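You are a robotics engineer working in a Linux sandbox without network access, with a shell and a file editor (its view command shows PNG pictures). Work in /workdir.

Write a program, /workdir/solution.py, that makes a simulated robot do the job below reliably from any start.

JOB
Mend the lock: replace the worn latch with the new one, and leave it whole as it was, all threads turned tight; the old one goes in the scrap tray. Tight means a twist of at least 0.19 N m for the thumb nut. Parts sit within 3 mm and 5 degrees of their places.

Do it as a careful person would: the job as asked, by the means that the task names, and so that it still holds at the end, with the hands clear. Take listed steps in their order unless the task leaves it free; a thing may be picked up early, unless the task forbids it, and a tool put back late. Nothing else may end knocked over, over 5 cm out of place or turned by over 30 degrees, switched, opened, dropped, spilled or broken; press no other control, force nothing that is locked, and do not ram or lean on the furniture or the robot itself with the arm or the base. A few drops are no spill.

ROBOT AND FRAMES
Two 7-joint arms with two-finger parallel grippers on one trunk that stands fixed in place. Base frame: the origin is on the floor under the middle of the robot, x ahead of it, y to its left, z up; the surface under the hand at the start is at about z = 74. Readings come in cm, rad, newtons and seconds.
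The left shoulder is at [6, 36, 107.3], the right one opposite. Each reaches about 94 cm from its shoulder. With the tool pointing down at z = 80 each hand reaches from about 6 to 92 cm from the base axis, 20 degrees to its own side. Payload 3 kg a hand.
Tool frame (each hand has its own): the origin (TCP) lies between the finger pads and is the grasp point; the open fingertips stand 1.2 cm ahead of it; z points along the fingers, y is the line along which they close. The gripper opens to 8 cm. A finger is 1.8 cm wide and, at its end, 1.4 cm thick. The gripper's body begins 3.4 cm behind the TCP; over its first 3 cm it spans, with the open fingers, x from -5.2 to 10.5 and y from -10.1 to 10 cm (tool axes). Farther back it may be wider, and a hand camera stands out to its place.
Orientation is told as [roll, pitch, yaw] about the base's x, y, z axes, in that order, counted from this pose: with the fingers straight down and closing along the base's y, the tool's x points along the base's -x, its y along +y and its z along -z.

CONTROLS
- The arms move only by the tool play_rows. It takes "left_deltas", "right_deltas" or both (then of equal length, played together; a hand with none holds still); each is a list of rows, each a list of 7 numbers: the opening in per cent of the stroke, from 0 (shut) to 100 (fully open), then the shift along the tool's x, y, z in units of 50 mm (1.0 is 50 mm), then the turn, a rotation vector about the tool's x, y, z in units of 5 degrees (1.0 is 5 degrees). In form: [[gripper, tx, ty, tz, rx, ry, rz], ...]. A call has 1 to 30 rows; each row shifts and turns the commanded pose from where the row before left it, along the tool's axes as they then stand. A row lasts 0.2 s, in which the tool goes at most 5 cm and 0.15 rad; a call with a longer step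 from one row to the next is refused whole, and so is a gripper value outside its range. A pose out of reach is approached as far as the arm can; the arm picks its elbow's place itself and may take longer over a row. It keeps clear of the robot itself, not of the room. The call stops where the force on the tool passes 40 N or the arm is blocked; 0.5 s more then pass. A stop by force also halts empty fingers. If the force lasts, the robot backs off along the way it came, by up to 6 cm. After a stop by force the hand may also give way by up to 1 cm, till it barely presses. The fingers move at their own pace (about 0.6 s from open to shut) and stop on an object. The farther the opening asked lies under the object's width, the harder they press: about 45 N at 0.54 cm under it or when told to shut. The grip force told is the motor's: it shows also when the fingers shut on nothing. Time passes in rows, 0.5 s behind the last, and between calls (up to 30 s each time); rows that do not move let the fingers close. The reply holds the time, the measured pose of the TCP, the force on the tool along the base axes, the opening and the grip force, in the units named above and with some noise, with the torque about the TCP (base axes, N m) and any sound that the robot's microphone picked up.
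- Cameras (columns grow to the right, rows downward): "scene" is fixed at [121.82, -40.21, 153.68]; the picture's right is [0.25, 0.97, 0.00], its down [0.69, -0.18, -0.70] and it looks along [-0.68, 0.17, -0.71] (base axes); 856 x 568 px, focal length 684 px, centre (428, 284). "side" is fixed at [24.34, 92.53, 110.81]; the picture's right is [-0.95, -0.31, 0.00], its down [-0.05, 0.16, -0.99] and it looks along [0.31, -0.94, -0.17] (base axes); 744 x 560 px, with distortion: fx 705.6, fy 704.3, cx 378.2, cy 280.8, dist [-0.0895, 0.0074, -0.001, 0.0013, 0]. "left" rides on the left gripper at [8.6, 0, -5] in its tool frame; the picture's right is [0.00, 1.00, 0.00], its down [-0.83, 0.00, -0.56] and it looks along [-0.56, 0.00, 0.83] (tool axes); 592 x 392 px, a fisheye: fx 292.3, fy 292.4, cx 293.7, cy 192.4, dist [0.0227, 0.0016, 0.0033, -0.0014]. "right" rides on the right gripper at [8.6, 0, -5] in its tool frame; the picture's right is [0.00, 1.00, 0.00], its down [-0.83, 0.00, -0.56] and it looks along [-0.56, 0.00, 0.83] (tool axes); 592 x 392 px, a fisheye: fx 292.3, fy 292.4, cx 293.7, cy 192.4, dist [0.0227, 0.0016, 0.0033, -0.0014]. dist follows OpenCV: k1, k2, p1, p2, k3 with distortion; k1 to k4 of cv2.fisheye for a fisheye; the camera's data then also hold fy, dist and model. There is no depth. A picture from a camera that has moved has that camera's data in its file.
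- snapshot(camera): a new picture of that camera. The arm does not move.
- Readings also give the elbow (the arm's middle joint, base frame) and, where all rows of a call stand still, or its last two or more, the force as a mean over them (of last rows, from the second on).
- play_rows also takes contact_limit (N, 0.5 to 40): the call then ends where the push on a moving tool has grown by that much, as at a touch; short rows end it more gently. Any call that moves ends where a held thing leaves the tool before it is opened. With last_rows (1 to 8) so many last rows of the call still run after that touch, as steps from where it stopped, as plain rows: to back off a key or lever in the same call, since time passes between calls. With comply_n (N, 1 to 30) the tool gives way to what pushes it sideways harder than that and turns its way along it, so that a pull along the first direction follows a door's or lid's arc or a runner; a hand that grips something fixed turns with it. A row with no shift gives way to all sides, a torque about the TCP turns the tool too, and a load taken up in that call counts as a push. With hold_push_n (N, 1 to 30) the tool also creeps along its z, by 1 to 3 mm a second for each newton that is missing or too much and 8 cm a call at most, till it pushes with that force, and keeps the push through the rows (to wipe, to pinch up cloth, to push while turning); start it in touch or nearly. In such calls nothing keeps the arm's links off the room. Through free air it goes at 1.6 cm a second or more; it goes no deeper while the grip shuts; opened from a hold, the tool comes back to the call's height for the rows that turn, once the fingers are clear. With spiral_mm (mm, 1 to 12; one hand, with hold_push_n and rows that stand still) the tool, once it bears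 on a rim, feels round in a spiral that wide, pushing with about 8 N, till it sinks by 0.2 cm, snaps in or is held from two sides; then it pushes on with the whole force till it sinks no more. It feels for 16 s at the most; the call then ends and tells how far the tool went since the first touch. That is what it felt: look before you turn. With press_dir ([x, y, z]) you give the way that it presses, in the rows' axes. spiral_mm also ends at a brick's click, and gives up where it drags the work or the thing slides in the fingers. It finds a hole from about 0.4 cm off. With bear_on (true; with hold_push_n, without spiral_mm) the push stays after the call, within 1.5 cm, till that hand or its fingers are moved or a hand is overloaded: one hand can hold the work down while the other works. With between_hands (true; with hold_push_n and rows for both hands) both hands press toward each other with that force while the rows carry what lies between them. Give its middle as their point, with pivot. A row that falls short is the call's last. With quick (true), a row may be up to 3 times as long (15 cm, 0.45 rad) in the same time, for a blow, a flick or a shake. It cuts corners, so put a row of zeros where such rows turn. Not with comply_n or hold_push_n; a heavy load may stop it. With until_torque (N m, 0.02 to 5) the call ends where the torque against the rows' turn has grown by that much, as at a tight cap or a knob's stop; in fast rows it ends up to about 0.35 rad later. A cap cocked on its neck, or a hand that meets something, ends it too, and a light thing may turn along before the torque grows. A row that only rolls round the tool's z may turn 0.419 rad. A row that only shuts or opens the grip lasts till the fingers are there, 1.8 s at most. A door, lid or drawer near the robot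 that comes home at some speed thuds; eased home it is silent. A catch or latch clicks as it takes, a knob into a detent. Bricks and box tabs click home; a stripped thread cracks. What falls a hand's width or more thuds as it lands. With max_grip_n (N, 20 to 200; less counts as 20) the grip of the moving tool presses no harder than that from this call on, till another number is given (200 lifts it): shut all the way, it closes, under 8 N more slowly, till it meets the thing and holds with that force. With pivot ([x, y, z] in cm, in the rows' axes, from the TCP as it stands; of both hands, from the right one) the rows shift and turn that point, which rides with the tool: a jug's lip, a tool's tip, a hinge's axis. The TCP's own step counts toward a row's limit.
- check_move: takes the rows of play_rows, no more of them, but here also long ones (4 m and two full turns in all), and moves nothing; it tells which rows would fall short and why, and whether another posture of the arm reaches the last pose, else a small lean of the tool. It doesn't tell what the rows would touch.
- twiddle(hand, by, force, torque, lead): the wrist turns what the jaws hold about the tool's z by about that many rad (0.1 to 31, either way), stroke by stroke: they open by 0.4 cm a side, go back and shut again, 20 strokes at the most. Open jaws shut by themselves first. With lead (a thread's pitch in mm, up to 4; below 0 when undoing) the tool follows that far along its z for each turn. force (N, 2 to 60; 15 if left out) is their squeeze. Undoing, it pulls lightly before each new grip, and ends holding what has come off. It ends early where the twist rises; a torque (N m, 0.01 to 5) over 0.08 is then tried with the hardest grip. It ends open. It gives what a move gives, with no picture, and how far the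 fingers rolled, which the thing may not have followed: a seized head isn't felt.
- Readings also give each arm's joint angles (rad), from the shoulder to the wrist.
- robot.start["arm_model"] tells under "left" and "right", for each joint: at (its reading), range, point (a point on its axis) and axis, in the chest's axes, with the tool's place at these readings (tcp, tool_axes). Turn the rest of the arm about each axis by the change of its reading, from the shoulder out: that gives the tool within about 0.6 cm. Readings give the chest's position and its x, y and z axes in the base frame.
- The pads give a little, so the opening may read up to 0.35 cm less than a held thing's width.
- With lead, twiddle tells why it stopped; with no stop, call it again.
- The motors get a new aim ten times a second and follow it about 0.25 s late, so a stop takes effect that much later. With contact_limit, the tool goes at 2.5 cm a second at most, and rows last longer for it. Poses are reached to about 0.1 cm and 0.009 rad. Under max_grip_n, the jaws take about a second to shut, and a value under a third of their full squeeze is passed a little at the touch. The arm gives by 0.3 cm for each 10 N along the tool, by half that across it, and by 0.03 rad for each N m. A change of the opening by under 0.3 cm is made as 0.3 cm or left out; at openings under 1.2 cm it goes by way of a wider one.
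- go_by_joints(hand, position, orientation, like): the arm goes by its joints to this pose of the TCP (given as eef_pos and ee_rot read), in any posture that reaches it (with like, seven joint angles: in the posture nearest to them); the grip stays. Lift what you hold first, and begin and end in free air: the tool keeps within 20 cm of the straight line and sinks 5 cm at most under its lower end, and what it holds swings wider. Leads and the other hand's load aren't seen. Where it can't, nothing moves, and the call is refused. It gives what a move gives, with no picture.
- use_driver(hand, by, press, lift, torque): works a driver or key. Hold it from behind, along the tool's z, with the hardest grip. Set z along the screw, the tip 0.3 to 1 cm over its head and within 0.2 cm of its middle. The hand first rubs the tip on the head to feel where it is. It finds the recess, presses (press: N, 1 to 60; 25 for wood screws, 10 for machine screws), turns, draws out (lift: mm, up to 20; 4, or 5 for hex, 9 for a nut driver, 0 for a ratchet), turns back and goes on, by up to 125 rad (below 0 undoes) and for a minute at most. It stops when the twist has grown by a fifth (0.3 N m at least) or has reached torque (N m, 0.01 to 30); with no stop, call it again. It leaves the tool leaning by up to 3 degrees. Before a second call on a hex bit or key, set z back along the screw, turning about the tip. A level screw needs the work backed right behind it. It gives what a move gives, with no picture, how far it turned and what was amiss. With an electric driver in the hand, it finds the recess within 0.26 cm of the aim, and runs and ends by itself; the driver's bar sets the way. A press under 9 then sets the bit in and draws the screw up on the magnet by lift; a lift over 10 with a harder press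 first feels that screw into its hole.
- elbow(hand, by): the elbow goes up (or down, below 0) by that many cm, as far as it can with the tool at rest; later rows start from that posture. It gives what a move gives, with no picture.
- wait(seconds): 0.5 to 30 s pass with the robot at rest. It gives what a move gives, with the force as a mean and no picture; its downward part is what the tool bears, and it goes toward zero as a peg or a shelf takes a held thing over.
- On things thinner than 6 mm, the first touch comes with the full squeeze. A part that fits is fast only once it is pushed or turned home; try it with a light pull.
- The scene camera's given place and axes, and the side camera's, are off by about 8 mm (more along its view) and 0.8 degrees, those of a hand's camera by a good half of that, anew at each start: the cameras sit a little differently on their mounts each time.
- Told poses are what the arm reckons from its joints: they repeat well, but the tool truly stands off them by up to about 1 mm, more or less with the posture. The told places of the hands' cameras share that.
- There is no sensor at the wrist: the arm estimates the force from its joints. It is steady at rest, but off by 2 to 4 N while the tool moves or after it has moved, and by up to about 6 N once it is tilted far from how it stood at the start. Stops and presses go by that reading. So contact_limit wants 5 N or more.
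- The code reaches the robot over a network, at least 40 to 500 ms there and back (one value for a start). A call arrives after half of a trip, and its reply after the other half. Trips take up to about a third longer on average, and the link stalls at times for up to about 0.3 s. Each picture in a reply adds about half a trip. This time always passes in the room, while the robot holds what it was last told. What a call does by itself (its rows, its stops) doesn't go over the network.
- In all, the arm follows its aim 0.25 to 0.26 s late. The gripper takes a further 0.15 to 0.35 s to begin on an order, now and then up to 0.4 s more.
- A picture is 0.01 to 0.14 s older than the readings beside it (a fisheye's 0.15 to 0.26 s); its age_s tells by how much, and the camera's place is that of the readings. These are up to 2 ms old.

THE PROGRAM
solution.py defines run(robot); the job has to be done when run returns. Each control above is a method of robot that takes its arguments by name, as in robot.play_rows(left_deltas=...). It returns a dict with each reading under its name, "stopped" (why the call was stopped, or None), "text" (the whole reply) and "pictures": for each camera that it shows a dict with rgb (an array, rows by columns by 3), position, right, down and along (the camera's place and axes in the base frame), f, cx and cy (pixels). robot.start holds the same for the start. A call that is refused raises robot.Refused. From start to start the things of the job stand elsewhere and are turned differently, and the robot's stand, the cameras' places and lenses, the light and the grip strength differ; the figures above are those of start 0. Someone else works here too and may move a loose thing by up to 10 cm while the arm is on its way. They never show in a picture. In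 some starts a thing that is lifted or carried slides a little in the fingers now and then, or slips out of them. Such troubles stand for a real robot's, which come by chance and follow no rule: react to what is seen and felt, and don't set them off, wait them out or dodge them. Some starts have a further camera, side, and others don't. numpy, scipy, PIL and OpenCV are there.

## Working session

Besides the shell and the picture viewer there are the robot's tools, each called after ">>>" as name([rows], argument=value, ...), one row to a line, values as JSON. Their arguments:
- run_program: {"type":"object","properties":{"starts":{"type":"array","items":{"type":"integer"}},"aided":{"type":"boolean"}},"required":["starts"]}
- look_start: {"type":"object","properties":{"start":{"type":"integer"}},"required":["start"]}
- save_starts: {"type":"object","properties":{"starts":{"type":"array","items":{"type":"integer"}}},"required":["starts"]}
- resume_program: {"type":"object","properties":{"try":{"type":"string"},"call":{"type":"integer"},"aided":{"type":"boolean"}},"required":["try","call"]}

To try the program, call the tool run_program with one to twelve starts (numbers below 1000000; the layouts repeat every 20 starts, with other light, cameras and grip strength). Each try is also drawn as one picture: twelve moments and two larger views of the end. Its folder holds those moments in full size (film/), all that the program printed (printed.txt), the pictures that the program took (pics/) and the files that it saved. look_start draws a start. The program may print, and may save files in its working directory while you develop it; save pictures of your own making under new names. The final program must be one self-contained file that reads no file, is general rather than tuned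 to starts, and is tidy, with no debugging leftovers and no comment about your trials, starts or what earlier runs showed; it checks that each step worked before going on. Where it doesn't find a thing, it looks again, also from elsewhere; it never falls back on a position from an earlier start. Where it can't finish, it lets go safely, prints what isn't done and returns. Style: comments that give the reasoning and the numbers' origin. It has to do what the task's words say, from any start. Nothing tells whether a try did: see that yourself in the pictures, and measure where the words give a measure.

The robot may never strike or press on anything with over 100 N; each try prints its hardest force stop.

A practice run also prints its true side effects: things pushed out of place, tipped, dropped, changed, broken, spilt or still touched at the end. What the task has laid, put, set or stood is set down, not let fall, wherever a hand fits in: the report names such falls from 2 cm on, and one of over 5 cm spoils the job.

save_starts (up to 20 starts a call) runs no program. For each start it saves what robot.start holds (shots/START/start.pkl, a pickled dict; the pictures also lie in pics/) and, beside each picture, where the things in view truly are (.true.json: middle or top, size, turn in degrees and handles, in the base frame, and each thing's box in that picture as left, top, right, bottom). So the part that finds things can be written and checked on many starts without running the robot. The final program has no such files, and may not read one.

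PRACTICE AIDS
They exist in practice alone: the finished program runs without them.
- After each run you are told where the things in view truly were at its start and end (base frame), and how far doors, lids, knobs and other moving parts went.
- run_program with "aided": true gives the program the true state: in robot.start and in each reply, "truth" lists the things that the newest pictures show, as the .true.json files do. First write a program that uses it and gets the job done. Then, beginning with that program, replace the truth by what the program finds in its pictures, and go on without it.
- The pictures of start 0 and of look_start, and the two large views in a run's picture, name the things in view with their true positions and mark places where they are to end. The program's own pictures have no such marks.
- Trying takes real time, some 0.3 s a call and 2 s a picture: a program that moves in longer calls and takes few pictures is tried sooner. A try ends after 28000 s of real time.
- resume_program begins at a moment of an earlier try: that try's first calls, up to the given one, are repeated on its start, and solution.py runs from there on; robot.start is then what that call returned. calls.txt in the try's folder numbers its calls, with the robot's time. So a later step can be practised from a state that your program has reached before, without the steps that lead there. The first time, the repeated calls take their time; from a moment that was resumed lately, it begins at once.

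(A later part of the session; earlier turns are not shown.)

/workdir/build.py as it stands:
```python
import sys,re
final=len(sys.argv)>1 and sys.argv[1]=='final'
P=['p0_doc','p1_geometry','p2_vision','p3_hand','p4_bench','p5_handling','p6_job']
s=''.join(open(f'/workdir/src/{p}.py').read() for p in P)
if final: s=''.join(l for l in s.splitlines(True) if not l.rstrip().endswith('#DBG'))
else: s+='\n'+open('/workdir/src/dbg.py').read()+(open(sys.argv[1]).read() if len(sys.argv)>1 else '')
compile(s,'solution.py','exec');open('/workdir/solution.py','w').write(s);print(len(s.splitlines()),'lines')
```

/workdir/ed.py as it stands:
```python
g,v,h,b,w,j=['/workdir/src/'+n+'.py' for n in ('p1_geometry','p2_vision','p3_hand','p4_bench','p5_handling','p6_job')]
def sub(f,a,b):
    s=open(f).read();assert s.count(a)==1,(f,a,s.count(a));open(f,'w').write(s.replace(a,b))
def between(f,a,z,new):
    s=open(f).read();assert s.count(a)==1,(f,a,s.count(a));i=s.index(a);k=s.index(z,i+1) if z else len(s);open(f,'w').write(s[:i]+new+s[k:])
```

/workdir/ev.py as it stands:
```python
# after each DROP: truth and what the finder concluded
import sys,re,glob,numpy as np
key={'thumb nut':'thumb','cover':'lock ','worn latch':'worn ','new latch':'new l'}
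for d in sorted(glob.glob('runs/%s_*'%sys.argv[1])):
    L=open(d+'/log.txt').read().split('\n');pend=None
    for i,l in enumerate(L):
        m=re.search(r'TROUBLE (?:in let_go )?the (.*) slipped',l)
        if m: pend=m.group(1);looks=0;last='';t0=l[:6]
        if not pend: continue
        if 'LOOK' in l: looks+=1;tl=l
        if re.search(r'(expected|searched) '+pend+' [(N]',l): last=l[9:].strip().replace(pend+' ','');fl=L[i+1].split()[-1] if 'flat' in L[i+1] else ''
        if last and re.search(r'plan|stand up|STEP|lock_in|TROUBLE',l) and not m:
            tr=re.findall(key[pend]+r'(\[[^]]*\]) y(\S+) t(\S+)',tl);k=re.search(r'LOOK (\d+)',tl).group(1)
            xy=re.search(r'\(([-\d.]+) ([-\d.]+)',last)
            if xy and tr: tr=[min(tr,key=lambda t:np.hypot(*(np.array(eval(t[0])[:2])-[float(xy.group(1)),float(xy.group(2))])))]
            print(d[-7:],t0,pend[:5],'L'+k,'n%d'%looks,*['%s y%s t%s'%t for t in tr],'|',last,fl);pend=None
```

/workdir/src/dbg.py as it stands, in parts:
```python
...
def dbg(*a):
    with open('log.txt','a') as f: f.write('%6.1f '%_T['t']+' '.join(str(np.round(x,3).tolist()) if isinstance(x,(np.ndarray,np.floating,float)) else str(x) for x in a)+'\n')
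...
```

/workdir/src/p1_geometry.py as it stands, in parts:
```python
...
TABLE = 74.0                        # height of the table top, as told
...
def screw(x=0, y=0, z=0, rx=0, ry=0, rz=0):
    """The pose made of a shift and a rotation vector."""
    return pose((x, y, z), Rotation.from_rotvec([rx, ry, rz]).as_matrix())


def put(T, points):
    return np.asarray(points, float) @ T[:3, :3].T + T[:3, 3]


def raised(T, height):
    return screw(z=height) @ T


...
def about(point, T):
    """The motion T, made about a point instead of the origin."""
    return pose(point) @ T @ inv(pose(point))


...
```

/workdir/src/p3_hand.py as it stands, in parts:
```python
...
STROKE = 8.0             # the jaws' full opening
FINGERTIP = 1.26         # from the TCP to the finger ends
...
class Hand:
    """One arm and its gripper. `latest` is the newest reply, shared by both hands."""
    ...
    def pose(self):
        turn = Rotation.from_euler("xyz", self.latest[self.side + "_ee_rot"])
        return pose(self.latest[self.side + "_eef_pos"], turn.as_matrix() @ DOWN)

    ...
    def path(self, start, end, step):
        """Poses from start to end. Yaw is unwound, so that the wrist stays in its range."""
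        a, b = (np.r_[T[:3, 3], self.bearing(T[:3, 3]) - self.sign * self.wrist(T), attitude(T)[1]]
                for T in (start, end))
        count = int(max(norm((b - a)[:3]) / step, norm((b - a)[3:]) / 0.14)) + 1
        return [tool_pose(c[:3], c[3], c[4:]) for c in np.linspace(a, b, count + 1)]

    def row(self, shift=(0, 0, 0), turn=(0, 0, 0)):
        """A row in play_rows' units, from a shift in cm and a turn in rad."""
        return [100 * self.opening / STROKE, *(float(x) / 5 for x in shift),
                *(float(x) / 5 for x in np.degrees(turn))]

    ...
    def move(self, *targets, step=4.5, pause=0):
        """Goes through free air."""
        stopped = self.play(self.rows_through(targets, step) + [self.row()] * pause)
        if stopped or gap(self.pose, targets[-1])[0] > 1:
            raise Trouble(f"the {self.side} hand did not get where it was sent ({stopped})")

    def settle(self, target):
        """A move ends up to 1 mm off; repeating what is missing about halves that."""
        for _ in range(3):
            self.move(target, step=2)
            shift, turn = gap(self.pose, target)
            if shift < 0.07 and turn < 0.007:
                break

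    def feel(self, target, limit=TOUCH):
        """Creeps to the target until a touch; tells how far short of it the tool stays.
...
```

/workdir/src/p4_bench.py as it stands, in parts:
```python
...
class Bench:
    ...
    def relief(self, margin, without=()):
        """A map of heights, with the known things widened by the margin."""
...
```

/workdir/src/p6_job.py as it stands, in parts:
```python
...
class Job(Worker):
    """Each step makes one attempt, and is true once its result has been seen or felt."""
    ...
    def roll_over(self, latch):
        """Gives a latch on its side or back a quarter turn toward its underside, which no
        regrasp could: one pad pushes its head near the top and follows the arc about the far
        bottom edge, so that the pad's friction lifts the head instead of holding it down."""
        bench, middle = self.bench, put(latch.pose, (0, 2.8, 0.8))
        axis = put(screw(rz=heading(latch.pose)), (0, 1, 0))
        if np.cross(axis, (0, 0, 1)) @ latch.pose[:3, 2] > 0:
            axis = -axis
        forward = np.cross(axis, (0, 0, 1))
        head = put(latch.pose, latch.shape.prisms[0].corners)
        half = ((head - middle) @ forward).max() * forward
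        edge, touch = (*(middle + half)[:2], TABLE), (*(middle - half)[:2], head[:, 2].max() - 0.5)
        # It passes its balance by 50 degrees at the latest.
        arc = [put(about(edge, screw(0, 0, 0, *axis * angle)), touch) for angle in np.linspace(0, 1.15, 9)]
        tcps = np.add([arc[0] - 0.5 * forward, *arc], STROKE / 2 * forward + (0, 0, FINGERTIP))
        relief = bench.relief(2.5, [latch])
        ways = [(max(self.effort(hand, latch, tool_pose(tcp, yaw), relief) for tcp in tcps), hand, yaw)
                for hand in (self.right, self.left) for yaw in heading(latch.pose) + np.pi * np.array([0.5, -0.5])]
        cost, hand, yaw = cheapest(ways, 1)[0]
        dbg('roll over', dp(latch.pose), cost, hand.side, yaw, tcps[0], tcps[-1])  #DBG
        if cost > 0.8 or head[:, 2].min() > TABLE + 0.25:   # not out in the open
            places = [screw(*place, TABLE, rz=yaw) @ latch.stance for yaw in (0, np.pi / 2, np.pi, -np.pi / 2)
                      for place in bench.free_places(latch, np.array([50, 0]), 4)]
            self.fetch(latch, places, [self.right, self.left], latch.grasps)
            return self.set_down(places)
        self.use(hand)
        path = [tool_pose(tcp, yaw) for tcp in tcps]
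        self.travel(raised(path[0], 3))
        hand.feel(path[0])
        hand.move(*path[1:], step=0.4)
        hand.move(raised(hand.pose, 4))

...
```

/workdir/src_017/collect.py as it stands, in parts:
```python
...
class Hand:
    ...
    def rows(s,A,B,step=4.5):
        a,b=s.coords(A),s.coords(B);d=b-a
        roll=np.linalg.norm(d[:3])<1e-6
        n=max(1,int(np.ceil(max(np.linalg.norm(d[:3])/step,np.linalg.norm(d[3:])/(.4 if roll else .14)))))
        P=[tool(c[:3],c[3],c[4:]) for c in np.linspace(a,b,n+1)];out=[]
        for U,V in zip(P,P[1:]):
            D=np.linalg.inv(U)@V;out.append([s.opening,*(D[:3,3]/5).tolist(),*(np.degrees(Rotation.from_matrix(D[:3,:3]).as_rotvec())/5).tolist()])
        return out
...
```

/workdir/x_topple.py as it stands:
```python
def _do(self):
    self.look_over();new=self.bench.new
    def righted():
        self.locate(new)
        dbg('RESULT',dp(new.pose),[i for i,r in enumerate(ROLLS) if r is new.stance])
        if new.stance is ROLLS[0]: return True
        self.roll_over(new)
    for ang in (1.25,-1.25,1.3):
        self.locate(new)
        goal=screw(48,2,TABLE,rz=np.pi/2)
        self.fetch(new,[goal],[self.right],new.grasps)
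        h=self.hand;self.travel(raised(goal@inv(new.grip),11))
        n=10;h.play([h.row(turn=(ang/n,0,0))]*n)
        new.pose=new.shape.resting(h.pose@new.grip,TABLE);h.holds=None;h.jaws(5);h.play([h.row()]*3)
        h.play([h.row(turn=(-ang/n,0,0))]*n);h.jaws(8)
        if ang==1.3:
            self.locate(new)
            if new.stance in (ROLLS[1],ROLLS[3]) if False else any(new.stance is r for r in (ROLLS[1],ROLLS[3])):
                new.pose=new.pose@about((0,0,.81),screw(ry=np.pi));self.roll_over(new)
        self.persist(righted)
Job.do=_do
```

>>> run_program(starts=[40,43], aided=true)

```text
start 40: the program ran to its end; ended at 458 s after 173 calls; force stops 0; side effects: none; picture: runs/020_start40/film.png
truly, at the start (base frame, cm): new latch middle [52.2, -5.3, 74.8], turned 44.0 degrees; lock cover middle [64.0, -21.0, 79.0], turned -90.0 degrees; thumb nut middle [63.6, -17.6, 79.2], turned -90.0 degrees; thumb nut middle [60.2, -27.0, 79.2], turned -90.0 degrees; worn latch middle [66.2, -17.8, 77.0], turned -90.0 degrees; lock scrap top [86.0, -8.7, 74.4], turned -100.0 degrees; cover rest middle [67.0, -45.5, 74.6], turned -90.0 degrees; leaflet middle [88.0, -41.2, 87.3], turned -95.0 degrees
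truly, at the end (base frame, cm): new latch middle [42.3, 12.1, 74.9], turned 18.0 degrees; lock cover middle [64.0, -21.0, 79.0], turned -90.0 degrees; thumb nut middle [63.6, -17.6, 79.2], turned -90.0 degrees; thumb nut middle [60.2, -27.0, 79.2], turned -90.0 degrees; worn latch middle [66.2, -17.8, 77.0], turned -90.0 degrees; lock scrap top [86.0, -8.7, 74.4], turned -100.0 degrees
Traceback (most recent call last):
  File "solution.py", line 1607, in run
    try:_run(robot)
        ~~~~^^^^^^^
  File "solution.py", line 1583, in run
    Job(robot).do()
    ~~~~~~~~~~~~~^^
  File "solution.py", line 1630, in _do
    self.persist(righted)
    ~~~~~~~~~~~~^^^^^^^^^
  File "solution.py", line 1556, in persist
    raise Stuck("too many attempts failed")
<run_path>.Stuck: too many attempts failed

start 43: the program ran to its end; ended at 407 s after 156 calls; force stops 0; side effects: none; picture: runs/020_start43/film.png
truly, at the start (base frame, cm): new latch middle [56.9, 18.5, 74.8], turned 91.0 degrees; lock cover middle [64.0, -6.0, 79.0], turned -90.0 degrees; thumb nut middle [63.6, -2.6, 79.2], turned -90.0 degrees; thumb nut middle [60.2, -12.0, 79.2], turned -90.0 degrees; worn latch middle [66.2, -2.8, 77.0], turned -90.0 degrees; lock scrap top [86.4, 13.3, 74.4], turned -88.0 degrees; cover rest middle [67.0, -30.5, 74.6], turned -90.0 degrees; scrap tray middle [86.4, 13.3, 75.5], turned -88.0 degrees; leaflet middle [93.5, -25.7, 87.3], turned -84.0 degrees
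truly, at the end (base frame, cm): new latch middle [51.1, 0.0, 74.9], turned 21.0 degrees; lock cover middle [64.0, -6.0, 79.0], turned -90.0 degrees; thumb nut middle [63.6, -2.6, 79.2], turned -90.0 degrees; thumb nut middle [60.2, -12.0, 79.2], turned -90.0 degrees; worn latch middle [66.2, -2.8, 77.0], turned -90.0 degrees; lock scrap top [86.4, 13.3, 74.4], turned -88.0 degrees; cover rest middle [67.0, -30.5, 74.6], turned -90.0 degrees; scrap tray middle [86.4, 13.3, 75.5], turned -88.0 degrees
Traceback (most recent call last):
  File "solution.py", line 1607, in run
    try:_run(robot)
        ~~~~^^^^^^^
  File "solution.py", line 1583, in run
    Job(robot).do()
    ~~~~~~~~~~~~~^^
  File "solution.py", line 1630, in _do
    self.persist(righted)
    ~~~~~~~~~~~~^^^^^^^^^
  File "solution.py", line 1556, in persist
    raise Stuck("too many attempts failed")
<run_path>.Stuck: too many attempts failed
```

```bash
cd /workdir && for s in 40 43; do grep -E "RESULT|roll over|TROUBLE|plan" runs/020_start$s/log.txt | cut -c1-190 | head -14;  grep -B4 RESULT runs/020_start$s/log.txt | grep LOOK | grep -o "LOOK [0-9]* new l[^t]*t[0-9]*" | head -6; done
```

```text
  57.0 plan new latch (52.15 -5.33 73.98 y133.9 t0.0) cost 0.04 right [0.00 -1.60 1.45 | 0.0 0.0 -90.0] stop None
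 110.2 RESULT (46.52 8.96 74.76 y121.3 t88.2) [3]
 110.2 roll over (46.52 8.96 74.76 y121.3 t88.2) 0.0 left -1.375 [45.226, 5.866, 76.903] [42.302, 5.285, 77.447]
 177.1 RESULT (46.11 8.90 74.90 y104.2 t89.4) [3]
 177.1 roll over (46.11 8.90 74.90 y104.2 t89.4) 0.0 left -1.454 [44.554, 5.913, 76.97] [41.555, 5.562, 77.437]
 214.1 RESULT (45.83 8.93 74.83 y104.1 t89.2) [3]
 214.1 roll over (45.83 8.93 74.83 y104.1 t89.2) 0.0 right -4.652 [44.114, 6.029, 76.876] [41.182, 5.852, 77.404]
 232.2 RESULT (45.39 8.98 74.76 y99.0 t89.3) [3]
 232.2 roll over (45.39 8.98 74.76 y99.0 t89.3) 0.0 right 1.528 [43.389, 6.269, 76.78] [40.543, 6.39, 77.364]
 250.3 RESULT (44.82 9.24 74.86 y68.0 t90.7) [3]
 250.3 roll over (44.82 9.24 74.86 y68.0 t90.7) 0.0 right 1.342 [42.349, 6.947, 76.915] [39.455, 7.622, 77.419]
 268.1 RESULT (44.41 9.36 74.85 y63.2 t90.6) [3]
 268.1 roll over (44.41 9.36 74.85 y63.2 t90.6) 0.0 right 1.261 [41.765, 7.271, 76.882] [38.964, 8.166, 77.403]
 285.6 RESULT (44.03 9.57 74.85 y68.5 t89.9) [3]
LOOK 15 new l[47.3, 9.1, 74.9] y192.0 t90
LOOK 22 new l[46.9, 9.0, 74.9] y187.0 t90
LOOK 24 new l[46.6, 9.0, 74.9] y184.0 t90
LOOK 26 new l[46.2, 9.0, 74.9] y178.0 t90
LOOK 28 new l[45.6, 9.0, 74.9] y167.0 t90
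LOOK 30 new l[45.2, 9.1, 74.9] y162.0 t90
  56.8 plan new latch (56.97 18.48 74.01 y-179.4 t0.0) cost 0.329 right [0.00 -1.60 1.45 | 0.0 0.0 -90.0] stop None
 119.3 RESULT (50.86 2.08 74.87 y164.6 t90.2) [1]
 119.3 roll over (50.86 2.08 74.87 y164.6 t90.2) 0.0 right 2.822 [47.611, 1.156, 77.071] [46.634, -1.791, 77.468]
 140.4 RESULT (50.86 1.84 74.85 y153.1 t89.0) [1]
 140.4 roll over (50.86 1.84 74.85 y153.1 t89.0) 0.0 right -0.263 [47.678, 0.752, 77.088] [46.862, -2.276, 77.499]
 169.4 RESULT (50.84 1.66 74.82 y134.2 t86.8) [1]
 169.4 roll over (50.84 1.66 74.82 y134.2 t86.8) 0.0 right 2.934 [47.735, 0.423, 77.099] [47.078, -2.696, 77.568]
 190.9 RESULT (50.78 1.54 74.75 y117.5 t84.2) [1]
 190.9 roll over (50.78 1.54 74.75 y117.5 t84.2) 0.0 right 2.97 [47.73, 0.234, 77.07] [47.183, -2.93, 77.633]
 212.5 RESULT (50.80 1.21 74.89 y141.5 t87.1) [1]
 212.5 roll over (50.80 1.21 74.89 y141.5 t87.1) 0.0 right 3.026 [47.823, -0.311, 77.157] [47.451, -3.524, 77.583]
 234.4 RESULT (50.78 1.08 74.84 y147.1 t87.4) [1]
 234.4 roll over (50.78 1.08 74.84 y147.1 t87.4) 0.0 right 3.072 [47.873, -0.577, 77.091] [47.654, -3.738, 77.547]
 256.3 RESULT (50.81 0.75 74.95 y177.4 t89.8) [1]
LOOK 15 new l[51.1, 2.9, 74.9] y71.0 t90
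LOOK 17 new l[51.0, 2.6, 74.9] y75.0 t90
LOOK 19 new l[51.0, 2.4, 74.9] y78.0 t90
LOOK 21 new l[50.9, 2.2, 74.9] y80.0 t90
LOOK 23 new l[50.9, 2.0, 74.9] y83.0 t90
LOOK 25 new l[50.8, 1.9, 74.9] y86.0 t90
```

```bash
cd /workdir && python3 - <<'E'
from ed import *
sub(j,'''        regrasp could: one pad pushes its head near the top and follows the arc about the far
        bottom edge, so that the pad's friction lifts the head instead of holding it down."""''','''        regrasp could. Pushed from the side it would only slide, so one fingertip presses on
        its head, 4 mm from the front edge, and follows the arc about the bottom edge there."""''')
between(j,"        half = ((head - middle) @ forward).max() * forward","        relief = bench.relief(2.5",'''        edge = np.array([*(middle + ((head - middle) @ forward).max() * forward)[:2], TABLE])
        touch = (*(edge - 0.4 * forward)[:2], head[:, 2].max())
        # It passes its balance by 47 degrees at the latest.
        arc = [put(about(edge, screw(0, 0, 0, *axis * angle)), touch) for angle in np.linspace(0, 1.0, 7)]
        tcps = np.add([*arc, arc[-1] + 1.5 * forward], (0, 0, FINGERTIP) - STROKE / 2 * forward)
''')
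sub(j,'''        hand.feel(path[0])
        hand.move(*path[1:], step=0.4)
''','''        hand.settle(raised(path[0], 0.6))
        hand.feel(raised(path[0], -0.4))
        error = hand.pose[2, 3] - path[0][2, 3]
        hand.move(*(raised(T, error - 0.1) for T in path[1:]), step=0.4)
''')
E
python3 build.py x_topple.py; grep -B1 "RESULT" runs/020_start43/log.txt | head -2; grep -n "LOOK 1[345] " runs/020_start43/log.txt | cut -c1-60
```

```text
1633 lines
 119.3    flat (51.04 2.71 74.40 y67.1 t0.0) 0.38
 119.3 RESULT (50.86 2.08 74.87 y164.6 t90.2) [1]
51: 100.4   #44 LOOK 13 new l[51.1, 2.9, 74.9] y71.0 t90 loc
56: 115.7   #46 LOOK 14 new l[51.1, 2.9, 74.9] y71.0 t90 loc
58: 119.3   #48 LOOK 15 new l[51.1, 2.9, 74.9] y71.0 t90 loc
```

>>> run_program(starts=[40,43], aided=true)

```text
start 40: the program ran to its end; ended at 358 s after 138 calls; force stops 0; side effects: none; picture: runs/021_start40/film.png
truly, at the start (base frame, cm): new latch middle [52.2, -5.3, 74.8], turned 44.0 degrees; lock cover middle [64.0, -21.0, 79.0], turned -90.0 degrees; thumb nut middle [63.6, -17.6, 79.2], turned -90.0 degrees; thumb nut middle [60.2, -27.0, 79.2], turned -90.0 degrees; worn latch middle [66.2, -17.8, 77.0], turned -90.0 degrees; lock scrap top [86.0, -8.7, 74.4], turned -100.0 degrees; cover rest middle [67.0, -45.5, 74.6], turned -90.0 degrees; leaflet middle [88.0, -41.2, 87.3], turned -95.0 degrees
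truly, at the end (base frame, cm): new latch middle [41.5, 9.7, 74.8], turned 179.0 degrees; lock cover middle [64.0, -21.0, 79.0], turned -90.0 degrees; thumb nut middle [63.6, -17.6, 79.2], turned -90.0 degrees; thumb nut middle [60.2, -27.0, 79.2], turned -90.0 degrees; worn latch middle [66.2, -17.8, 77.0], turned -90.0 degrees; lock scrap top [86.0, -8.7, 74.4], turned -100.0 degrees

start 43: the program ran to its end; ended at 71 s after 27 calls; force stops 0; side effects: none; picture: runs/021_start43/film.png
truly, at the start (base frame, cm): new latch middle [56.9, 18.5, 74.8], turned 91.0 degrees; lock cover middle [64.0, -6.0, 79.0], turned -90.0 degrees; thumb nut middle [63.6, -2.6, 79.2], turned -90.0 degrees; thumb nut middle [60.2, -12.0, 79.2], turned -90.0 degrees; worn latch middle [66.2, -2.8, 77.0], turned -90.0 degrees; lock scrap top [86.4, 13.3, 74.4], turned -88.0 degrees; cover rest middle [67.0, -30.5, 74.6], turned -90.0 degrees; scrap tray middle [86.4, 13.3, 75.5], turned -88.0 degrees; leaflet middle [93.5, -25.7, 87.3], turned -84.0 degrees
truly, at the end (base frame, cm): new latch middle [57.0, 25.6, 74.8], turned 91.0 degrees; lock cover middle [64.0, -6.0, 79.0], turned -90.0 degrees; thumb nut middle [63.6, -2.6, 79.2], turned -90.0 degrees; thumb nut middle [60.2, -12.0, 79.2], turned -90.0 degrees; worn latch middle [66.2, -2.8, 77.0], turned -90.0 degrees; lock scrap top [86.4, 13.3, 74.4], turned -88.0 degrees; scrap tray middle [86.4, 13.3, 75.5], turned -88.0 degrees
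Traceback (most recent call last):
  File "solution.py", line 1609, in run
    try:_run(robot)
        ~~~~^^^^^^^
  File "solution.py", line 1585, in run
    Job(robot).do()
    ~~~~~~~~~~~~~^^
  File "solution.py", line 1623, in _do
    self.fetch(new,[goal],[self.right],new.grasps)
    ~~~~~~~~~~^^^^^^^^^^^^^^^^^^^^^^^^^^^^^^^^^^^^
  File "solution.py", line 1138, in fetch
    self.pick(thing, grasp)
    ~~~~~~~~~^^^^^^^^^^^^^^
  File "solution.py", line 1111, in pick
    raise Trouble(f"the {thing.name} is no longer where it was")
<run_path>.Trouble: the new latch is no longer where it was
```

```bash
cd /workdir && for s in 40 43; do grep -E "RESULT|roll over|TROUBLE|plan" runs/021_start$s/log.txt | cut -c1-190 | head -18;  grep -B4 RESULT runs/021_start$s/log.txt | grep LOOK | grep -o "LOOK [0-9]* new l[^t]*t[0-9]*" | head -9; done; grep -A9 -m1 "roll over" runs/021_start43/log.txt | cut -c1-200
```

```text
  56.7 plan new latch (52.15 -5.34 73.97 y134.0 t0.0) cost 0.04 right [0.00 -1.60 1.45 | 0.0 0.0 -90.0] stop None
 113.0 RESULT (54.98 2.97 74.81 y135.8 t88.8) [1]
 113.0 roll over (54.98 2.97 74.81 y135.8 t88.8) 0.0 right -0.475 [54.499, 8.143, 77.471] [52.878, 4.991, 76.791]
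 142.6 RESULT (54.93 2.62 74.00 y57.1 t0.0) [0]
 162.9 plan new latch (54.93 2.62 73.99 y57.1 t0.0) cost 0.0 right [0.00 -1.60 1.45 | 0.0 0.0 90.0] stop None
 222.0 RESULT (55.41 -4.01 75.50 y-88.5 t175.4) [2]
 222.0 roll over (55.41 -4.01 75.50 y-88.5 t175.4) 0.0 right 3.169 [52.466, -0.673, 77.208] [52.557, -3.995, 76.649]
 243.6 RESULT (55.53 -6.46 74.79 y174.9 t89.6) [1]
 243.6 roll over (55.53 -6.46 74.79 y174.9 t89.6) 0.0 right 0.003 [52.727, -2.075, 77.45] [52.739, -5.601, 76.78]
 271.7 RESULT (55.48 -6.80 73.99 y83.2 t0.0) [0]
 290.7 plan new latch (55.48 -6.82 73.99 y83.1 t0.0) cost 1.485 right [0.00 -1.60 1.45 | 0.0 0.0 90.0] stop None
 358.0 RESULT (41.43 9.68 74.00 y-90.7 t0.0) [0]
LOOK 15 new l[55.4, 3.7, 74.9] y63.0 t90
LOOK 17 new l[54.9, 2.7, 74.8] y57.0 t0
LOOK 24 new l[55.4, -4.0, 74.7] y91.0 t176
LOOK 26 new l[55.5, -5.6, 74.9] y90.0 t90
LOOK 28 new l[55.5, -6.8, 74.8] y83.0 t0
LOOK 37 new l[41.5, 9.7, 74.8] y269.0 t0
  55.6 plan new latch (56.96 18.46 74.00 y-179.2 t0.0) cost 0.319 right [0.00 -1.60 1.45 | 0.0 0.0 -90.0] stop None
```

```bash
cd /workdir && cat > x_slip2.py <<'E'
_play=Hand.play;_S={'cur':None,'left':None,'n':{}}
def _slip_play(self,rows,**o):
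    if 'rng' not in _S:_S['rng']=np.random.default_rng(int(abs(sum(self.robot.start['right_eef_pos']))*1000)+SEED)
    R=_S['rng'];t=self.holds
    if t is not _S['cur']:
        _S['cur']=t;_S['left']=None
        if t and _S['n'].get(t.name,0)<MOST[t.name] and R.random()<.85:
            _S['left']=int(R.integers(5,14) if t.name=='worn latch' and R.random()<.5 else R.integers(13,27))
    if t and _S['left'] is not None and self.opening==0:
        if _S['left']<len(rows):
            i=_S['left'];op=100*(self.width+.9)/8;_S['n'][t.name]=_S['n'].get(t.name,0)+1
            rr=rows[:i]+[[op,*r[1:]] for r in rows[i:i+3]]+[[op,0,0,0,0,0,0]]*2
            self.holds=None;_play(self,rr[:30]);self.holds=t;dbg('DROP',t.name);_S['left']=None
            return _play(self,[self.row()])
        _S['left']-=len(rows)
    return _play(self,rows,**o)
Hand.play=_slip_play
SEED=0;MOST={'thumb nut':0,'cover':2,'worn latch':2,'new latch':3}
Job.screw_nut_on=lambda self,k:True
E
python3 build.py x_slip2.py
```

```text
1631 lines
```

>>> run_program(starts=[41,43,46,47,48,50,51,52], aided=true)

```text
start 41: the program ran to its end; ended at 1060 s after 533 calls; force stops 0; side effects: none; picture: runs/022_start41/film.png
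truly, at the start (base frame, cm): new latch middle [45.8, 7.0, 74.8], turned 163.0 degrees; lock cover middle [59.0, -11.0, 79.0], turned -90.0 degrees; thumb nut middle [58.6, -7.6, 79.2], turned -90.0 degrees; thumb nut middle [55.2, -17.0, 79.2], turned -90.0 degrees; worn latch middle [61.2, -7.8, 77.0], turned -90.0 degrees; lock scrap top [70.8, 11.3, 74.4], turned -102.0 degrees; cover rest middle [62.0, -35.5, 74.6], turned -90.0 degrees; scrap tray middle [70.8, 11.3, 75.5], turned -102.0 degrees; leaflet middle [90.9, -25.2, 87.3], turned -106.0 degrees
truly, at the end (base frame, cm): new latch middle [61.2, -7.8, 77.0], turned -90.0 degrees; lock cover middle [59.1, -11.0, 79.0], turned -90.0 degrees; thumb nut middle [44.0, -7.1, 74.9], turned -116.0 degrees; thumb nut middle [41.0, -16.0, 74.9], turned -117.0 degrees; worn latch middle [71.9, 9.8, 75.1], turned -97.0 degrees; lock scrap top [70.9, 11.4, 74.4], turned -103.0 degrees; oat flaker middle [56.0, -87.2, 101.8], turned 0.0 degrees; cover rest middle [62.0, -35.5, 74.6], turned -90.0 degrees
Trouble: the cover slipped out of the fingers.
Trouble: the cover slipped out of the fingers.
Trouble: the worn latch slipped out of the fingers.
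Trouble: the worn latch slipped out of the fingers.
Trouble: the new latch slipped out of the fingers.
Trouble: the new latch slipped out of the fingers.
Trouble: the new latch slipped out of the fingers.
The lock is mended.

start 43: the program ran to its end; ended at 1029 s after 551 calls; force stops 2, the hardest at 40 N; side effects: none; picture: runs/022_start43/film.png
truly, at the start (base frame, cm): new latch middle [56.9, 18.5, 74.8], turned 91.0 degrees; lock cover middle [64.0, -6.0, 79.0], turned -90.0 degrees; thumb nut middle [63.6, -2.6, 79.2], turned -90.0 degrees; thumb nut middle [60.2, -12.0, 79.2], turned -90.0 degrees; worn latch middle [66.2, -2.8, 77.0], turned -90.0 degrees; lock scrap top [86.4, 13.3, 74.4], turned -88.0 degrees; cover rest middle [67.0, -30.5, 74.6], turned -90.0 degrees; scrap tray middle [86.4, 13.3, 75.5], turned -88.0 degrees; leaflet middle [93.5, -25.7, 87.3], turned -84.0 degrees
truly, at the end (base frame, cm): new latch middle [67.0, -3.0, 78.0], turned -81.0 degrees; lock cover middle [67.0, -30.4, 76.2], turned -89.0 degrees; thumb nut middle [50.0, 2.0, 74.9], turned -115.0 degrees; thumb nut middle [50.1, -9.9, 74.9], turned -115.0 degrees; worn latch middle [85.7, 14.2, 75.2], turned 92.0 degrees; lock scrap top [86.2, 13.3, 74.4], turned -88.0 degrees; cover rest middle [67.0, -30.5, 74.6], turned -90.0 degrees; leaflet middle [93.5, -25.7, 87.3], turned -84.0 degrees
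truly, parts that move: red mailer tuck flap turns from 90 (shut) to 0 (open) degrees: -0 at the start, -0 to -0 on the way, -0 at the end
Trouble: the cover slipped out of the fingers.
Trouble: the worn latch slipped out of the fingers.
Trouble: the worn latch slipped out of the fingers.
Trouble: the new latch slipped out of the fingers.
Trouble: the new latch slipped out of the fingers.
Trouble: the fingers got no hold of the new latch.
Trouble: the fingers got no hold of the new latch.
Trouble: the fingers got no hold of the new latch.
Trouble: the right hand did not get where it was sent (None).
Trouble: the right hand did not get where it was sent (None).
Trouble: the fingers got no hold of the new latch.
Trouble: the right hand did not get where it was sent (None).
Trouble: the right hand did not get where it was sent (None).
Trouble: the right hand did not get where it was sent (None).
Trouble: the right hand did not get where it was sent (None).
Trouble: the right hand did not get where it was sent (None).
Trouble: the right hand did not get where it was sent (None).
Trouble: the right hand did not get where it was sent (None).
Trouble: the right hand did not get where it was sent (None).
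Trouble: the right hand did not get where it was sent (None).
Trouble: the right hand did not get where it was sent (None).
Trouble: the right hand did not get where it was sent (None).
Trouble: the right hand did not get where it was sent (None).
Trouble: the right hand did not get where it was sent (None).
Trouble: the right hand did not get where it was sent (None).
Stopped: too many attempts failed. Not done: fit the new latch; put the cover on; screw the first thumb nut on; screw the second thumb nut on.
Trouble: the right hand did not get where it was sent (stopped in row 13 (right hand): the arm was blocked (upper arm on something outside); the commanded pose is now the measured one).

start 46: the program ran to its end; ended at 1051 s after 584 calls; force stops 0; side effects: none; picture: runs/022_start46/film.png
truly, at the start (base frame, cm): new latch middle [47.8, -4.6, 74.8], turned -69.0 degrees; lock cover middle [64.0, -11.0, 79.0], turned -90.0 degrees; thumb nut middle [63.6, -7.6, 79.2], turned -90.0 degrees; thumb nut middle [60.2, -17.0, 79.2], turned -90.0 degrees; worn latch middle [66.2, -7.8, 77.0], turned -90.0 degrees; lock scrap top [65.2, 17.0, 74.4], turned 0.0 degrees; scrap tray middle [65.2, 17.0, 75.5], turned 0.0 degrees; cover rest middle [67.0, -35.5, 74.6], turned -90.0 degrees
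truly, at the end (base frame, cm): new latch middle [66.3, -7.9, 78.0], turned -88.0 degrees; lock cover middle [67.0, -35.5, 76.2], turned -90.0 degrees; thumb nut middle [44.0, -13.0, 74.9], turned -116.0 degrees; thumb nut middle [47.0, -22.0, 74.9], turned -126.0 degrees; worn latch middle [66.2, 17.4, 75.3], turned -179.0 degrees; lock scrap top [65.2, 17.0, 74.4], turned 0.0 degrees; oat flaker middle [61.0, -87.3, 101.8], turned 0.0 degrees; cover rest middle [67.0, -35.5, 74.6], turned -90.0 degrees
Trouble: the worn latch slipped out of the fingers.
Trouble: the fingers got no hold of the worn latch.
Trouble: the fingers got no hold of the worn latch.
Trouble: the fingers got no hold of the worn latch.
Trouble: the new latch slipped out of the fingers.
Trouble: the fingers got no hold of the new latch.
Trouble: the fingers got no hold of the new latch.
Trouble: the fingers got no hold of the new latch.
Trouble: the fingers got no hold of the new latch.
Trouble: the fingers got no hold of the new latch.
Trouble: the fingers got no hold of the new latch.
Trouble: the fingers got no hold of the new latch.
Trouble: the fingers got no hold of the new latch.
Trouble: the fingers got no hold of the new latch.
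Trouble: the fingers got no hold of the new latch.
Trouble: the fingers got no hold of the new latch.
Trouble: the fingers got no hold of the new latch.
Trouble: the fingers got no hold of the new latch.
Stopped: too many attempts failed. Not done: fit the new latch; put the cover on; screw the first thumb nut on; screw the second thumb nut on.

start 47: the program ran to its end; ended at 666 s after 361 calls; force stops 0; side effects: none; picture: runs/022_start47/film.png
truly, at the start (base frame, cm): new latch middle [47.1, -1.2, 74.8], turned -21.0 degrees; lock cover middle [64.0, -16.0, 79.0], turned -90.0 degrees; thumb nut middle [63.6, -12.6, 79.2], turned -90.0 degrees; thumb nut middle [60.2, -22.0, 79.2], turned -90.0 degrees; worn latch middle [66.2, -12.8, 77.0], turned -90.0 degrees; lock scrap top [67.1, 9.5, 74.4], turned -107.0 degrees; scrap tray middle [67.1, 9.5, 75.5], turned -107.0 degrees; cover rest middle [67.0, -40.5, 74.6], turned -90.0 degrees
truly, at the end (base frame, cm): new latch middle [66.2, -12.8, 77.0], turned -89.0 degrees; lock cover middle [64.0, -16.0, 79.0], turned -90.0 degrees; thumb nut middle [54.5, -12.9, 74.9], turned -22.0 degrees; thumb nut middle [50.0, -22.0, 74.9], turned -120.0 degrees; worn latch middle [67.8, 9.3, 75.2], turned -106.0 degrees; lock scrap top [67.1, 9.5, 74.4], turned -107.0 degrees; cover rest middle [67.0, -41.0, 74.6], turned -92.0 degrees
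Trouble: the thumb nut slipped out of the fingers.
Trouble: the cover slipped out of the fingers.
Trouble: the worn latch slipped out of the fingers.
Trouble: the fingers got no hold of the new latch.
Trouble: the cover slipped out of the fingers.
The lock is mended.

start 48: the program ran to its end; ended at 1091 s after 532 calls; force stops 0; side effects: none; picture: runs/022_start48/film.png
truly, at the start (base frame, cm): new latch middle [48.1, 10.8, 74.8], turned 102.0 degrees; lock cover middle [59.0, -11.0, 79.0], turned -90.0 degrees; thumb nut middle [58.6, -7.6, 79.2], turned -90.0 degrees; thumb nut middle [55.2, -17.0, 79.2], turned -90.0 degrees; worn latch middle [61.2, -7.8, 77.0], turned -90.0 degrees; lock scrap top [61.0, 16.3, 74.4], turned -81.0 degrees; cover rest middle [62.0, -35.5, 74.6], turned -90.0 degrees; scrap tray middle [61.0, 16.3, 75.5], turned -81.0 degrees; leaflet middle [91.0, -25.7, 87.3], turned -87.0 degrees
truly, at the end (base frame, cm): new latch middle [48.1, 10.8, 74.8], turned 102.0 degrees; lock cover middle [61.9, -35.5, 76.2], turned -90.0 degrees; thumb nut middle [44.0, -7.0, 74.9], turned -111.0 degrees; thumb nut middle [41.0, -16.0, 74.9], turned -116.0 degrees; worn latch middle [61.3, -7.9, 78.0], turned -88.0 degrees; lock scrap top [61.0, 16.3, 74.4], turned -81.0 degrees; oat flaker middle [56.0, -87.3, 101.8], turned 0.0 degrees; cover rest middle [62.0, -35.5, 74.6], turned -90.0 degrees
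Trouble: the cover slipped out of the fingers.
Trouble: the cover slipped out of the fingers.
Trouble: the worn latch slipped out of the fingers.
Trouble: the worn latch slipped out of the fingers.
Trouble: the worn latch slipped out of the fingers.
Trouble: the fingers got no hold of the worn latch.
Trouble: the fingers got no hold of the worn latch.
Trouble: the fingers got no hold of the worn latch.
Trouble: the fingers got no hold of the worn latch.
Trouble: the fingers got no hold of the worn latch.
Trouble: the fingers got no hold of the worn latch.
Trouble: the fingers got no hold of the worn latch.
Trouble: the fingers got no hold of the worn latch.
Trouble: the fingers got no hold of the worn latch.
Trouble: the fingers got no hold of the worn latch.
Trouble: the fingers got no hold of the worn latch.
Stopped: too many attempts failed. Not done: put the worn latch in the scrap tray; fit the new latch; put the cover on; screw the first thumb nut on; screw the second thumb nut on.

start 50: the program ran to its end; ended at 961 s after 489 calls; force stops 0; side effects: none; picture: runs/022_start50/film.png
truly, at the start (base frame, cm): new latch middle [52.1, 22.6, 74.8], turned 23.0 degrees; lock cover middle [59.0, -6.0, 79.0], turned -90.0 degrees; thumb nut middle [58.6, -2.6, 79.2], turned -90.0 degrees; thumb nut middle [55.2, -12.0, 79.2], turned -90.0 degrees; worn latch middle [61.2, -2.8, 77.0], turned -90.0 degrees; lock scrap top [72.7, 19.4, 74.4], turned -113.0 degrees; cover rest middle [62.0, -30.5, 74.6], turned -90.0 degrees; scrap tray middle [72.7, 19.4, 75.5], turned -113.0 degrees; leaflet middle [87.2, -13.7, 87.3], turned -97.0 degrees
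truly, at the end (base frame, cm): new latch middle [61.2, -2.9, 77.0], turned -90.0 degrees; lock cover middle [59.1, -6.1, 79.0], turned -90.0 degrees; thumb nut middle [44.0, -1.0, 74.9], turned -112.0 degrees; thumb nut middle [44.1, -12.9, 74.9], turned -117.0 degrees; worn latch middle [72.3, 20.3, 75.2], turned 52.0 degrees; lock scrap top [72.7, 19.4, 74.4], turned -113.0 degrees; oat flaker middle [56.0, -82.3, 101.8], turned 0.0 degrees; cover rest middle [62.0, -30.5, 74.6], turned -90.0 degrees; oat flaker crank middle [66.2, -85.0, 99.1], turned to 0.0 degrees (shut 0.0, open 360.0)
truly, parts that move: oat flaker crank turns from 0 (shut) to 360 (open) degrees: 0 at the start, 0 to 0 on the way, 0 at the end
Trouble: the fingers got no hold of the worn latch.
Trouble: the fingers got no hold of the worn latch.
Trouble: the fingers got no hold of the worn latch.
Trouble: the fingers got no hold of the worn latch.
Trouble: the fingers got no hold of the worn latch.
Trouble: the fingers got no hold of the worn latch.
Trouble: the cover slipped out of the fingers.
The lock is mended.

start 51: the program ran to its end; ended at 949 s after 427 calls; force stops 0; side effects: none; picture: runs/022_start51/film.png
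truly, at the start (base frame, cm): new latch middle [54.7, 17.0, 74.8], turned 31.0 degrees; lock cover middle [64.0, -6.0, 79.0], turned -90.0 degrees; thumb nut middle [63.6, -2.6, 79.2], turned -90.0 degrees; thumb nut middle [60.2, -12.0, 79.2], turned -90.0 degrees; worn latch middle [66.2, -2.8, 77.0], turned -90.0 degrees; lock scrap top [77.8, 15.3, 74.4], turned -101.0 degrees; cover rest middle [67.0, -30.5, 74.6], turned -90.0 degrees
truly, at the end (base frame, cm): new latch middle [54.7, 17.0, 74.8], turned 31.0 degrees; lock cover middle [67.0, -30.6, 76.2], turned -89.0 degrees; thumb nut middle [49.9, 2.0, 74.9], turned -115.0 degrees; thumb nut middle [49.9, -10.0, 74.9], turned -115.0 degrees; worn latch middle [66.1, -2.9, 77.8], turned -90.0 degrees; lock scrap top [77.8, 15.3, 74.4], turned -101.0 degrees; oat flaker middle [61.0, -82.3, 101.8], turned 0.0 degrees
Trouble: the cover slipped out of the fingers.
Trouble: the worn latch slipped out of the fingers.
Trouble: the worn latch is out of reach.
Trouble: the worn latch is out of reach.
Trouble: the worn latch is out of reach.
Trouble: the fingers got no hold of the worn latch.
Trouble: the worn latch is out of reach.
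Trouble: the worn latch is out of reach.
Trouble: the worn latch is out of reach.
Trouble: the worn latch is out of reach.
Trouble: the worn latch is out of reach.
Trouble: the worn latch is out of reach.
Trouble: the worn latch is out of reach.
Trouble: the worn latch is out of reach.
Trouble: the worn latch is out of reach.
Stopped: too many attempts failed. Not done: put the worn latch in the scrap tray; fit the new latch; put the cover on; screw the first thumb nut on; screw the second thumb nut on.

start 52: the program ran to its end; ended at 931 s after 507 calls; force stops 0; side effects: none; picture: runs/022_start52/film.png
truly, at the start (base frame, cm): new latch middle [59.2, 13.3, 74.8], turned 56.0 degrees; lock cover middle [59.0, -16.0, 79.0], turned -90.0 degrees; thumb nut middle [58.6, -12.6, 79.2], turned -90.0 degrees; thumb nut middle [55.2, -22.0, 79.2], turned -90.0 degrees; worn latch middle [61.2, -12.8, 77.0], turned -90.0 degrees; lock scrap top [74.2, 8.9, 74.4], turned -124.0 degrees; cover rest middle [62.0, -40.5, 74.6], turned -90.0 degrees; scrap tray middle [74.2, 8.9, 75.5], turned -124.0 degrees
truly, at the end (base frame, cm): new latch middle [60.9, -12.5, 77.8], turned -95.0 degrees; lock cover middle [62.0, -40.6, 76.2], turned -90.0 degrees; thumb nut middle [43.9, -13.0, 74.9], turned -116.0 degrees; thumb nut middle [44.0, -21.9, 74.9], turned -117.0 degrees; worn latch middle [74.1, 10.1, 75.1], turned 28.0 degrees; lock scrap top [74.2, 8.9, 74.4], turned -124.0 degrees; cover rest middle [62.0, -40.5, 74.6], turned -90.0 degrees; oat flaker middle [56.0, -92.3, 101.8], turned 0.0 degrees
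Trouble: the cover slipped out of the fingers.
Trouble: the worn latch slipped out of the fingers.
Trouble: the worn latch slipped out of the fingers.
Trouble: the new latch slipped out of the fingers.
Trouble: the new latch slipped out of the fingers.
Trouble: the new latch is no longer where it was.
Trouble: the new latch is no longer where it was.
Trouble: the new latch is no longer where it was.
Trouble: the new latch is no longer where it was.
Trouble: the new latch is no longer where it was.
Trouble: the new latch is no longer where it was.
Trouble: the fingers got no hold of the new latch.
Trouble: the new latch is no longer where it was.
Trouble: the new latch is no longer where it was.
Trouble: the new latch is no longer where it was.
Trouble: the fingers got no hold of the new latch.
Trouble: the new latch is no longer where it was.
Stopped: too many attempts failed. Not done: fit the new latch; put the cover on; screw the first thumb nut on; screw the second thumb nut on.
```

```bash
cd /workdir && python3 ev.py 022 | cut -c1-170
```

```text
start41  367.9 cover L31 n6 [58.7, -27.4, 76.4] y-17.0 t4 | expected (58.73 -27.31 75.42 y-16.5 t3.7) 0.916 0.5
start41  423.5 cover L37 n4 [62.0, -35.6, 76.2] y0.0 t0 | expected (62.03 -35.52 75.18 y-0.1 t0.3) 0.932 0.92
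start41  516.2 worn  L53 n6 [68.4, -0.2, 74.7] y40.0 t176 | expected (68.40 -0.21 75.52 y-139.5 t175.9) 0.85 0.118
start41  584.1 worn  L61 n6 [71.9, 9.8, 75.1] y-7.0 t176 | expected (71.87 9.73 75.95 y172.7 t176.4) 0.925 0.29
start41  667.6 new l L72 n8 [58.4, 0.4, 77.0] y1.0 t90 | expected (59.16 0.46 76.93 y95.7 t91.9) 0.801 0.217
start41  810.3 new l L78 n4 [51.0, 16.5, 74.8] y4.0 t0 | searched (51.07 16.53 73.92 y3.9 t1.8) 0.901 0.803
start41  877.3 new l L82 n2 [60.7, -7.9, 77.7] y-5.0 t91 | searched (61.61 -7.97 77.71 y141.8 t102.5) 0.672 0.375
start43  383.4 cover L30 n4 [67.0, -30.4, 76.2] y1.0 t0 | expected (66.99 -30.39 75.20 y0.7 t0.3) 0.901 0.897
start43  472.5 worn  L46 n6 [72.3, 5.0, 74.8] y56.0 t0 | expected (72.34 4.98 74.00 y55.9 t1.7) 0.838 0.814
start43  532.5 worn  L53 n6 [73.2, 5.5, 74.8] y76.0 t0 | expected (73.32 5.52 74.04 y75.6 t2.1) 0.885 0.844
start43  675.8 new l L65 n2 [43.9, 14.0, 74.8] y90.0 t0 | expected (43.89 13.97 74.13 y90.6 t1.0) 0.842 0.826
start43  710.8 new l L68 n2 [67.0, -3.0, 78.0] y9.0 t45 | searched (67.57 -2.97 77.48 y5.8 t44.7) 0.943 0.413
start46  460.6 worn  L44 n6 [71.4, 2.3, 74.9] y38.0 t90 | expected (70.75 1.71 74.79 y116.0 t89.1) 0.821 0.311
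start46  709.6 new l L71 n2 [66.3, -7.9, 78.0] y2.0 t41 | expected (65.88 -7.90 77.32 y5.3 t36.8) 0.793 0.444
start47  172.1 thumb L15 n4 [54.5, -12.9, 74.9] y68.0 t0 | expected (54.57 -12.89 74.00 y-0.3 t0.9) 0.945 0.938
start47  387.3 cover L31 n4 [67.0, -40.6, 76.2] y0.0 t0 | expected (66.97 -40.60 75.24 y0.1 t0.1) 0.924 0.912
start47  444.1 worn  L42 n6 [67.8, 9.3, 75.2] y-16.0 t0 | expected (67.84 9.28 74.50 y-16.6 t1.0) 0.852 0.755
start47  599.2 cover L58 n4 [65.6, -27.5, 77.6] y-2.0 t20 | expected (65.55 -27.19 76.70 y-1.7 t20.1) 0.913 0.258
start48  404.8 cover L31 n6 [60.3, -26.7, 76.5] y0.0 t4 | expected (60.32 -26.58 75.51 y-0.1 t3.7) 0.939 0.507
start48  460.5 cover L36 n4 [61.9, -35.5, 76.2] y0.0 t0 | expected (61.93 -35.47 75.22 y-0.3 t0.2) 0.903 0.901
start48  537.6 worn  L47 n6 [61.2, -7.9, 77.0] y0.0 t0 | expected (61.22 -7.87 76.17 y-0.1 t0.8) 0.803 0.783
start48  588.3 worn  L52 n4 [61.5, -7.7, 77.6] y3.0 t90 | searched (60.78 -7.82 77.55 y-44.9 t84.0) 0.804 0.436
start48  637.0 worn  L57 n4 [61.3, -7.9, 78.0] y2.0 t39 | searched (60.72 -7.85 77.48 y5.5 t49.7) 0.666 0.483
start50  871.1 cover L86 n4 [60.7, -17.2, 78.1] y-7.0 t14 | expected (60.64 -16.96 77.15 y-6.2 t13.9) 0.884 0.281
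start51  428.4 cover L30 n4 [67.0, -30.6, 76.2] y1.0 t0 | expected (67.01 -30.55 75.17 y0.4 t0.2) 0.89 0.882
start51  532.5 worn  L46 n6 [66.1, -2.9, 77.8] y0.0 t133 | searched (66.65 -2.91 78.36 y-174.9 t137.9) 0.761 0.316
start52  372.0 cover L30 n4 [62.0, -40.6, 76.2] y0.0 t0 | expected (61.96 -40.54 75.25 y0.1 t0.1) 0.975 0.969
start52  466.6 worn  L46 n6 [64.6, -1.8, 74.7] y49.0 t176 | expected (64.70 -1.87 75.61 y-130.6 t175.3) 0.879 0.138
start52  526.0 worn  L53 n6 [71.0, 6.1, 76.6] y-20.0 t165 | expected (71.07 6.31 77.38 y160.2 t164.7) 0.898 0.391
start52  657.9 new l L66 n4 [60.2, 0.4, 74.8] y74.0 t0 | expected (60.21 0.35 74.05 y73.7 t0.3) 0.809 0.799
start52  713.2 new l L69 n2 [60.9, -12.5, 77.8] y-5.0 t10 | searched (60.88 -12.66 77.02 y-4.9 t10.3) 0.848 0.591
```

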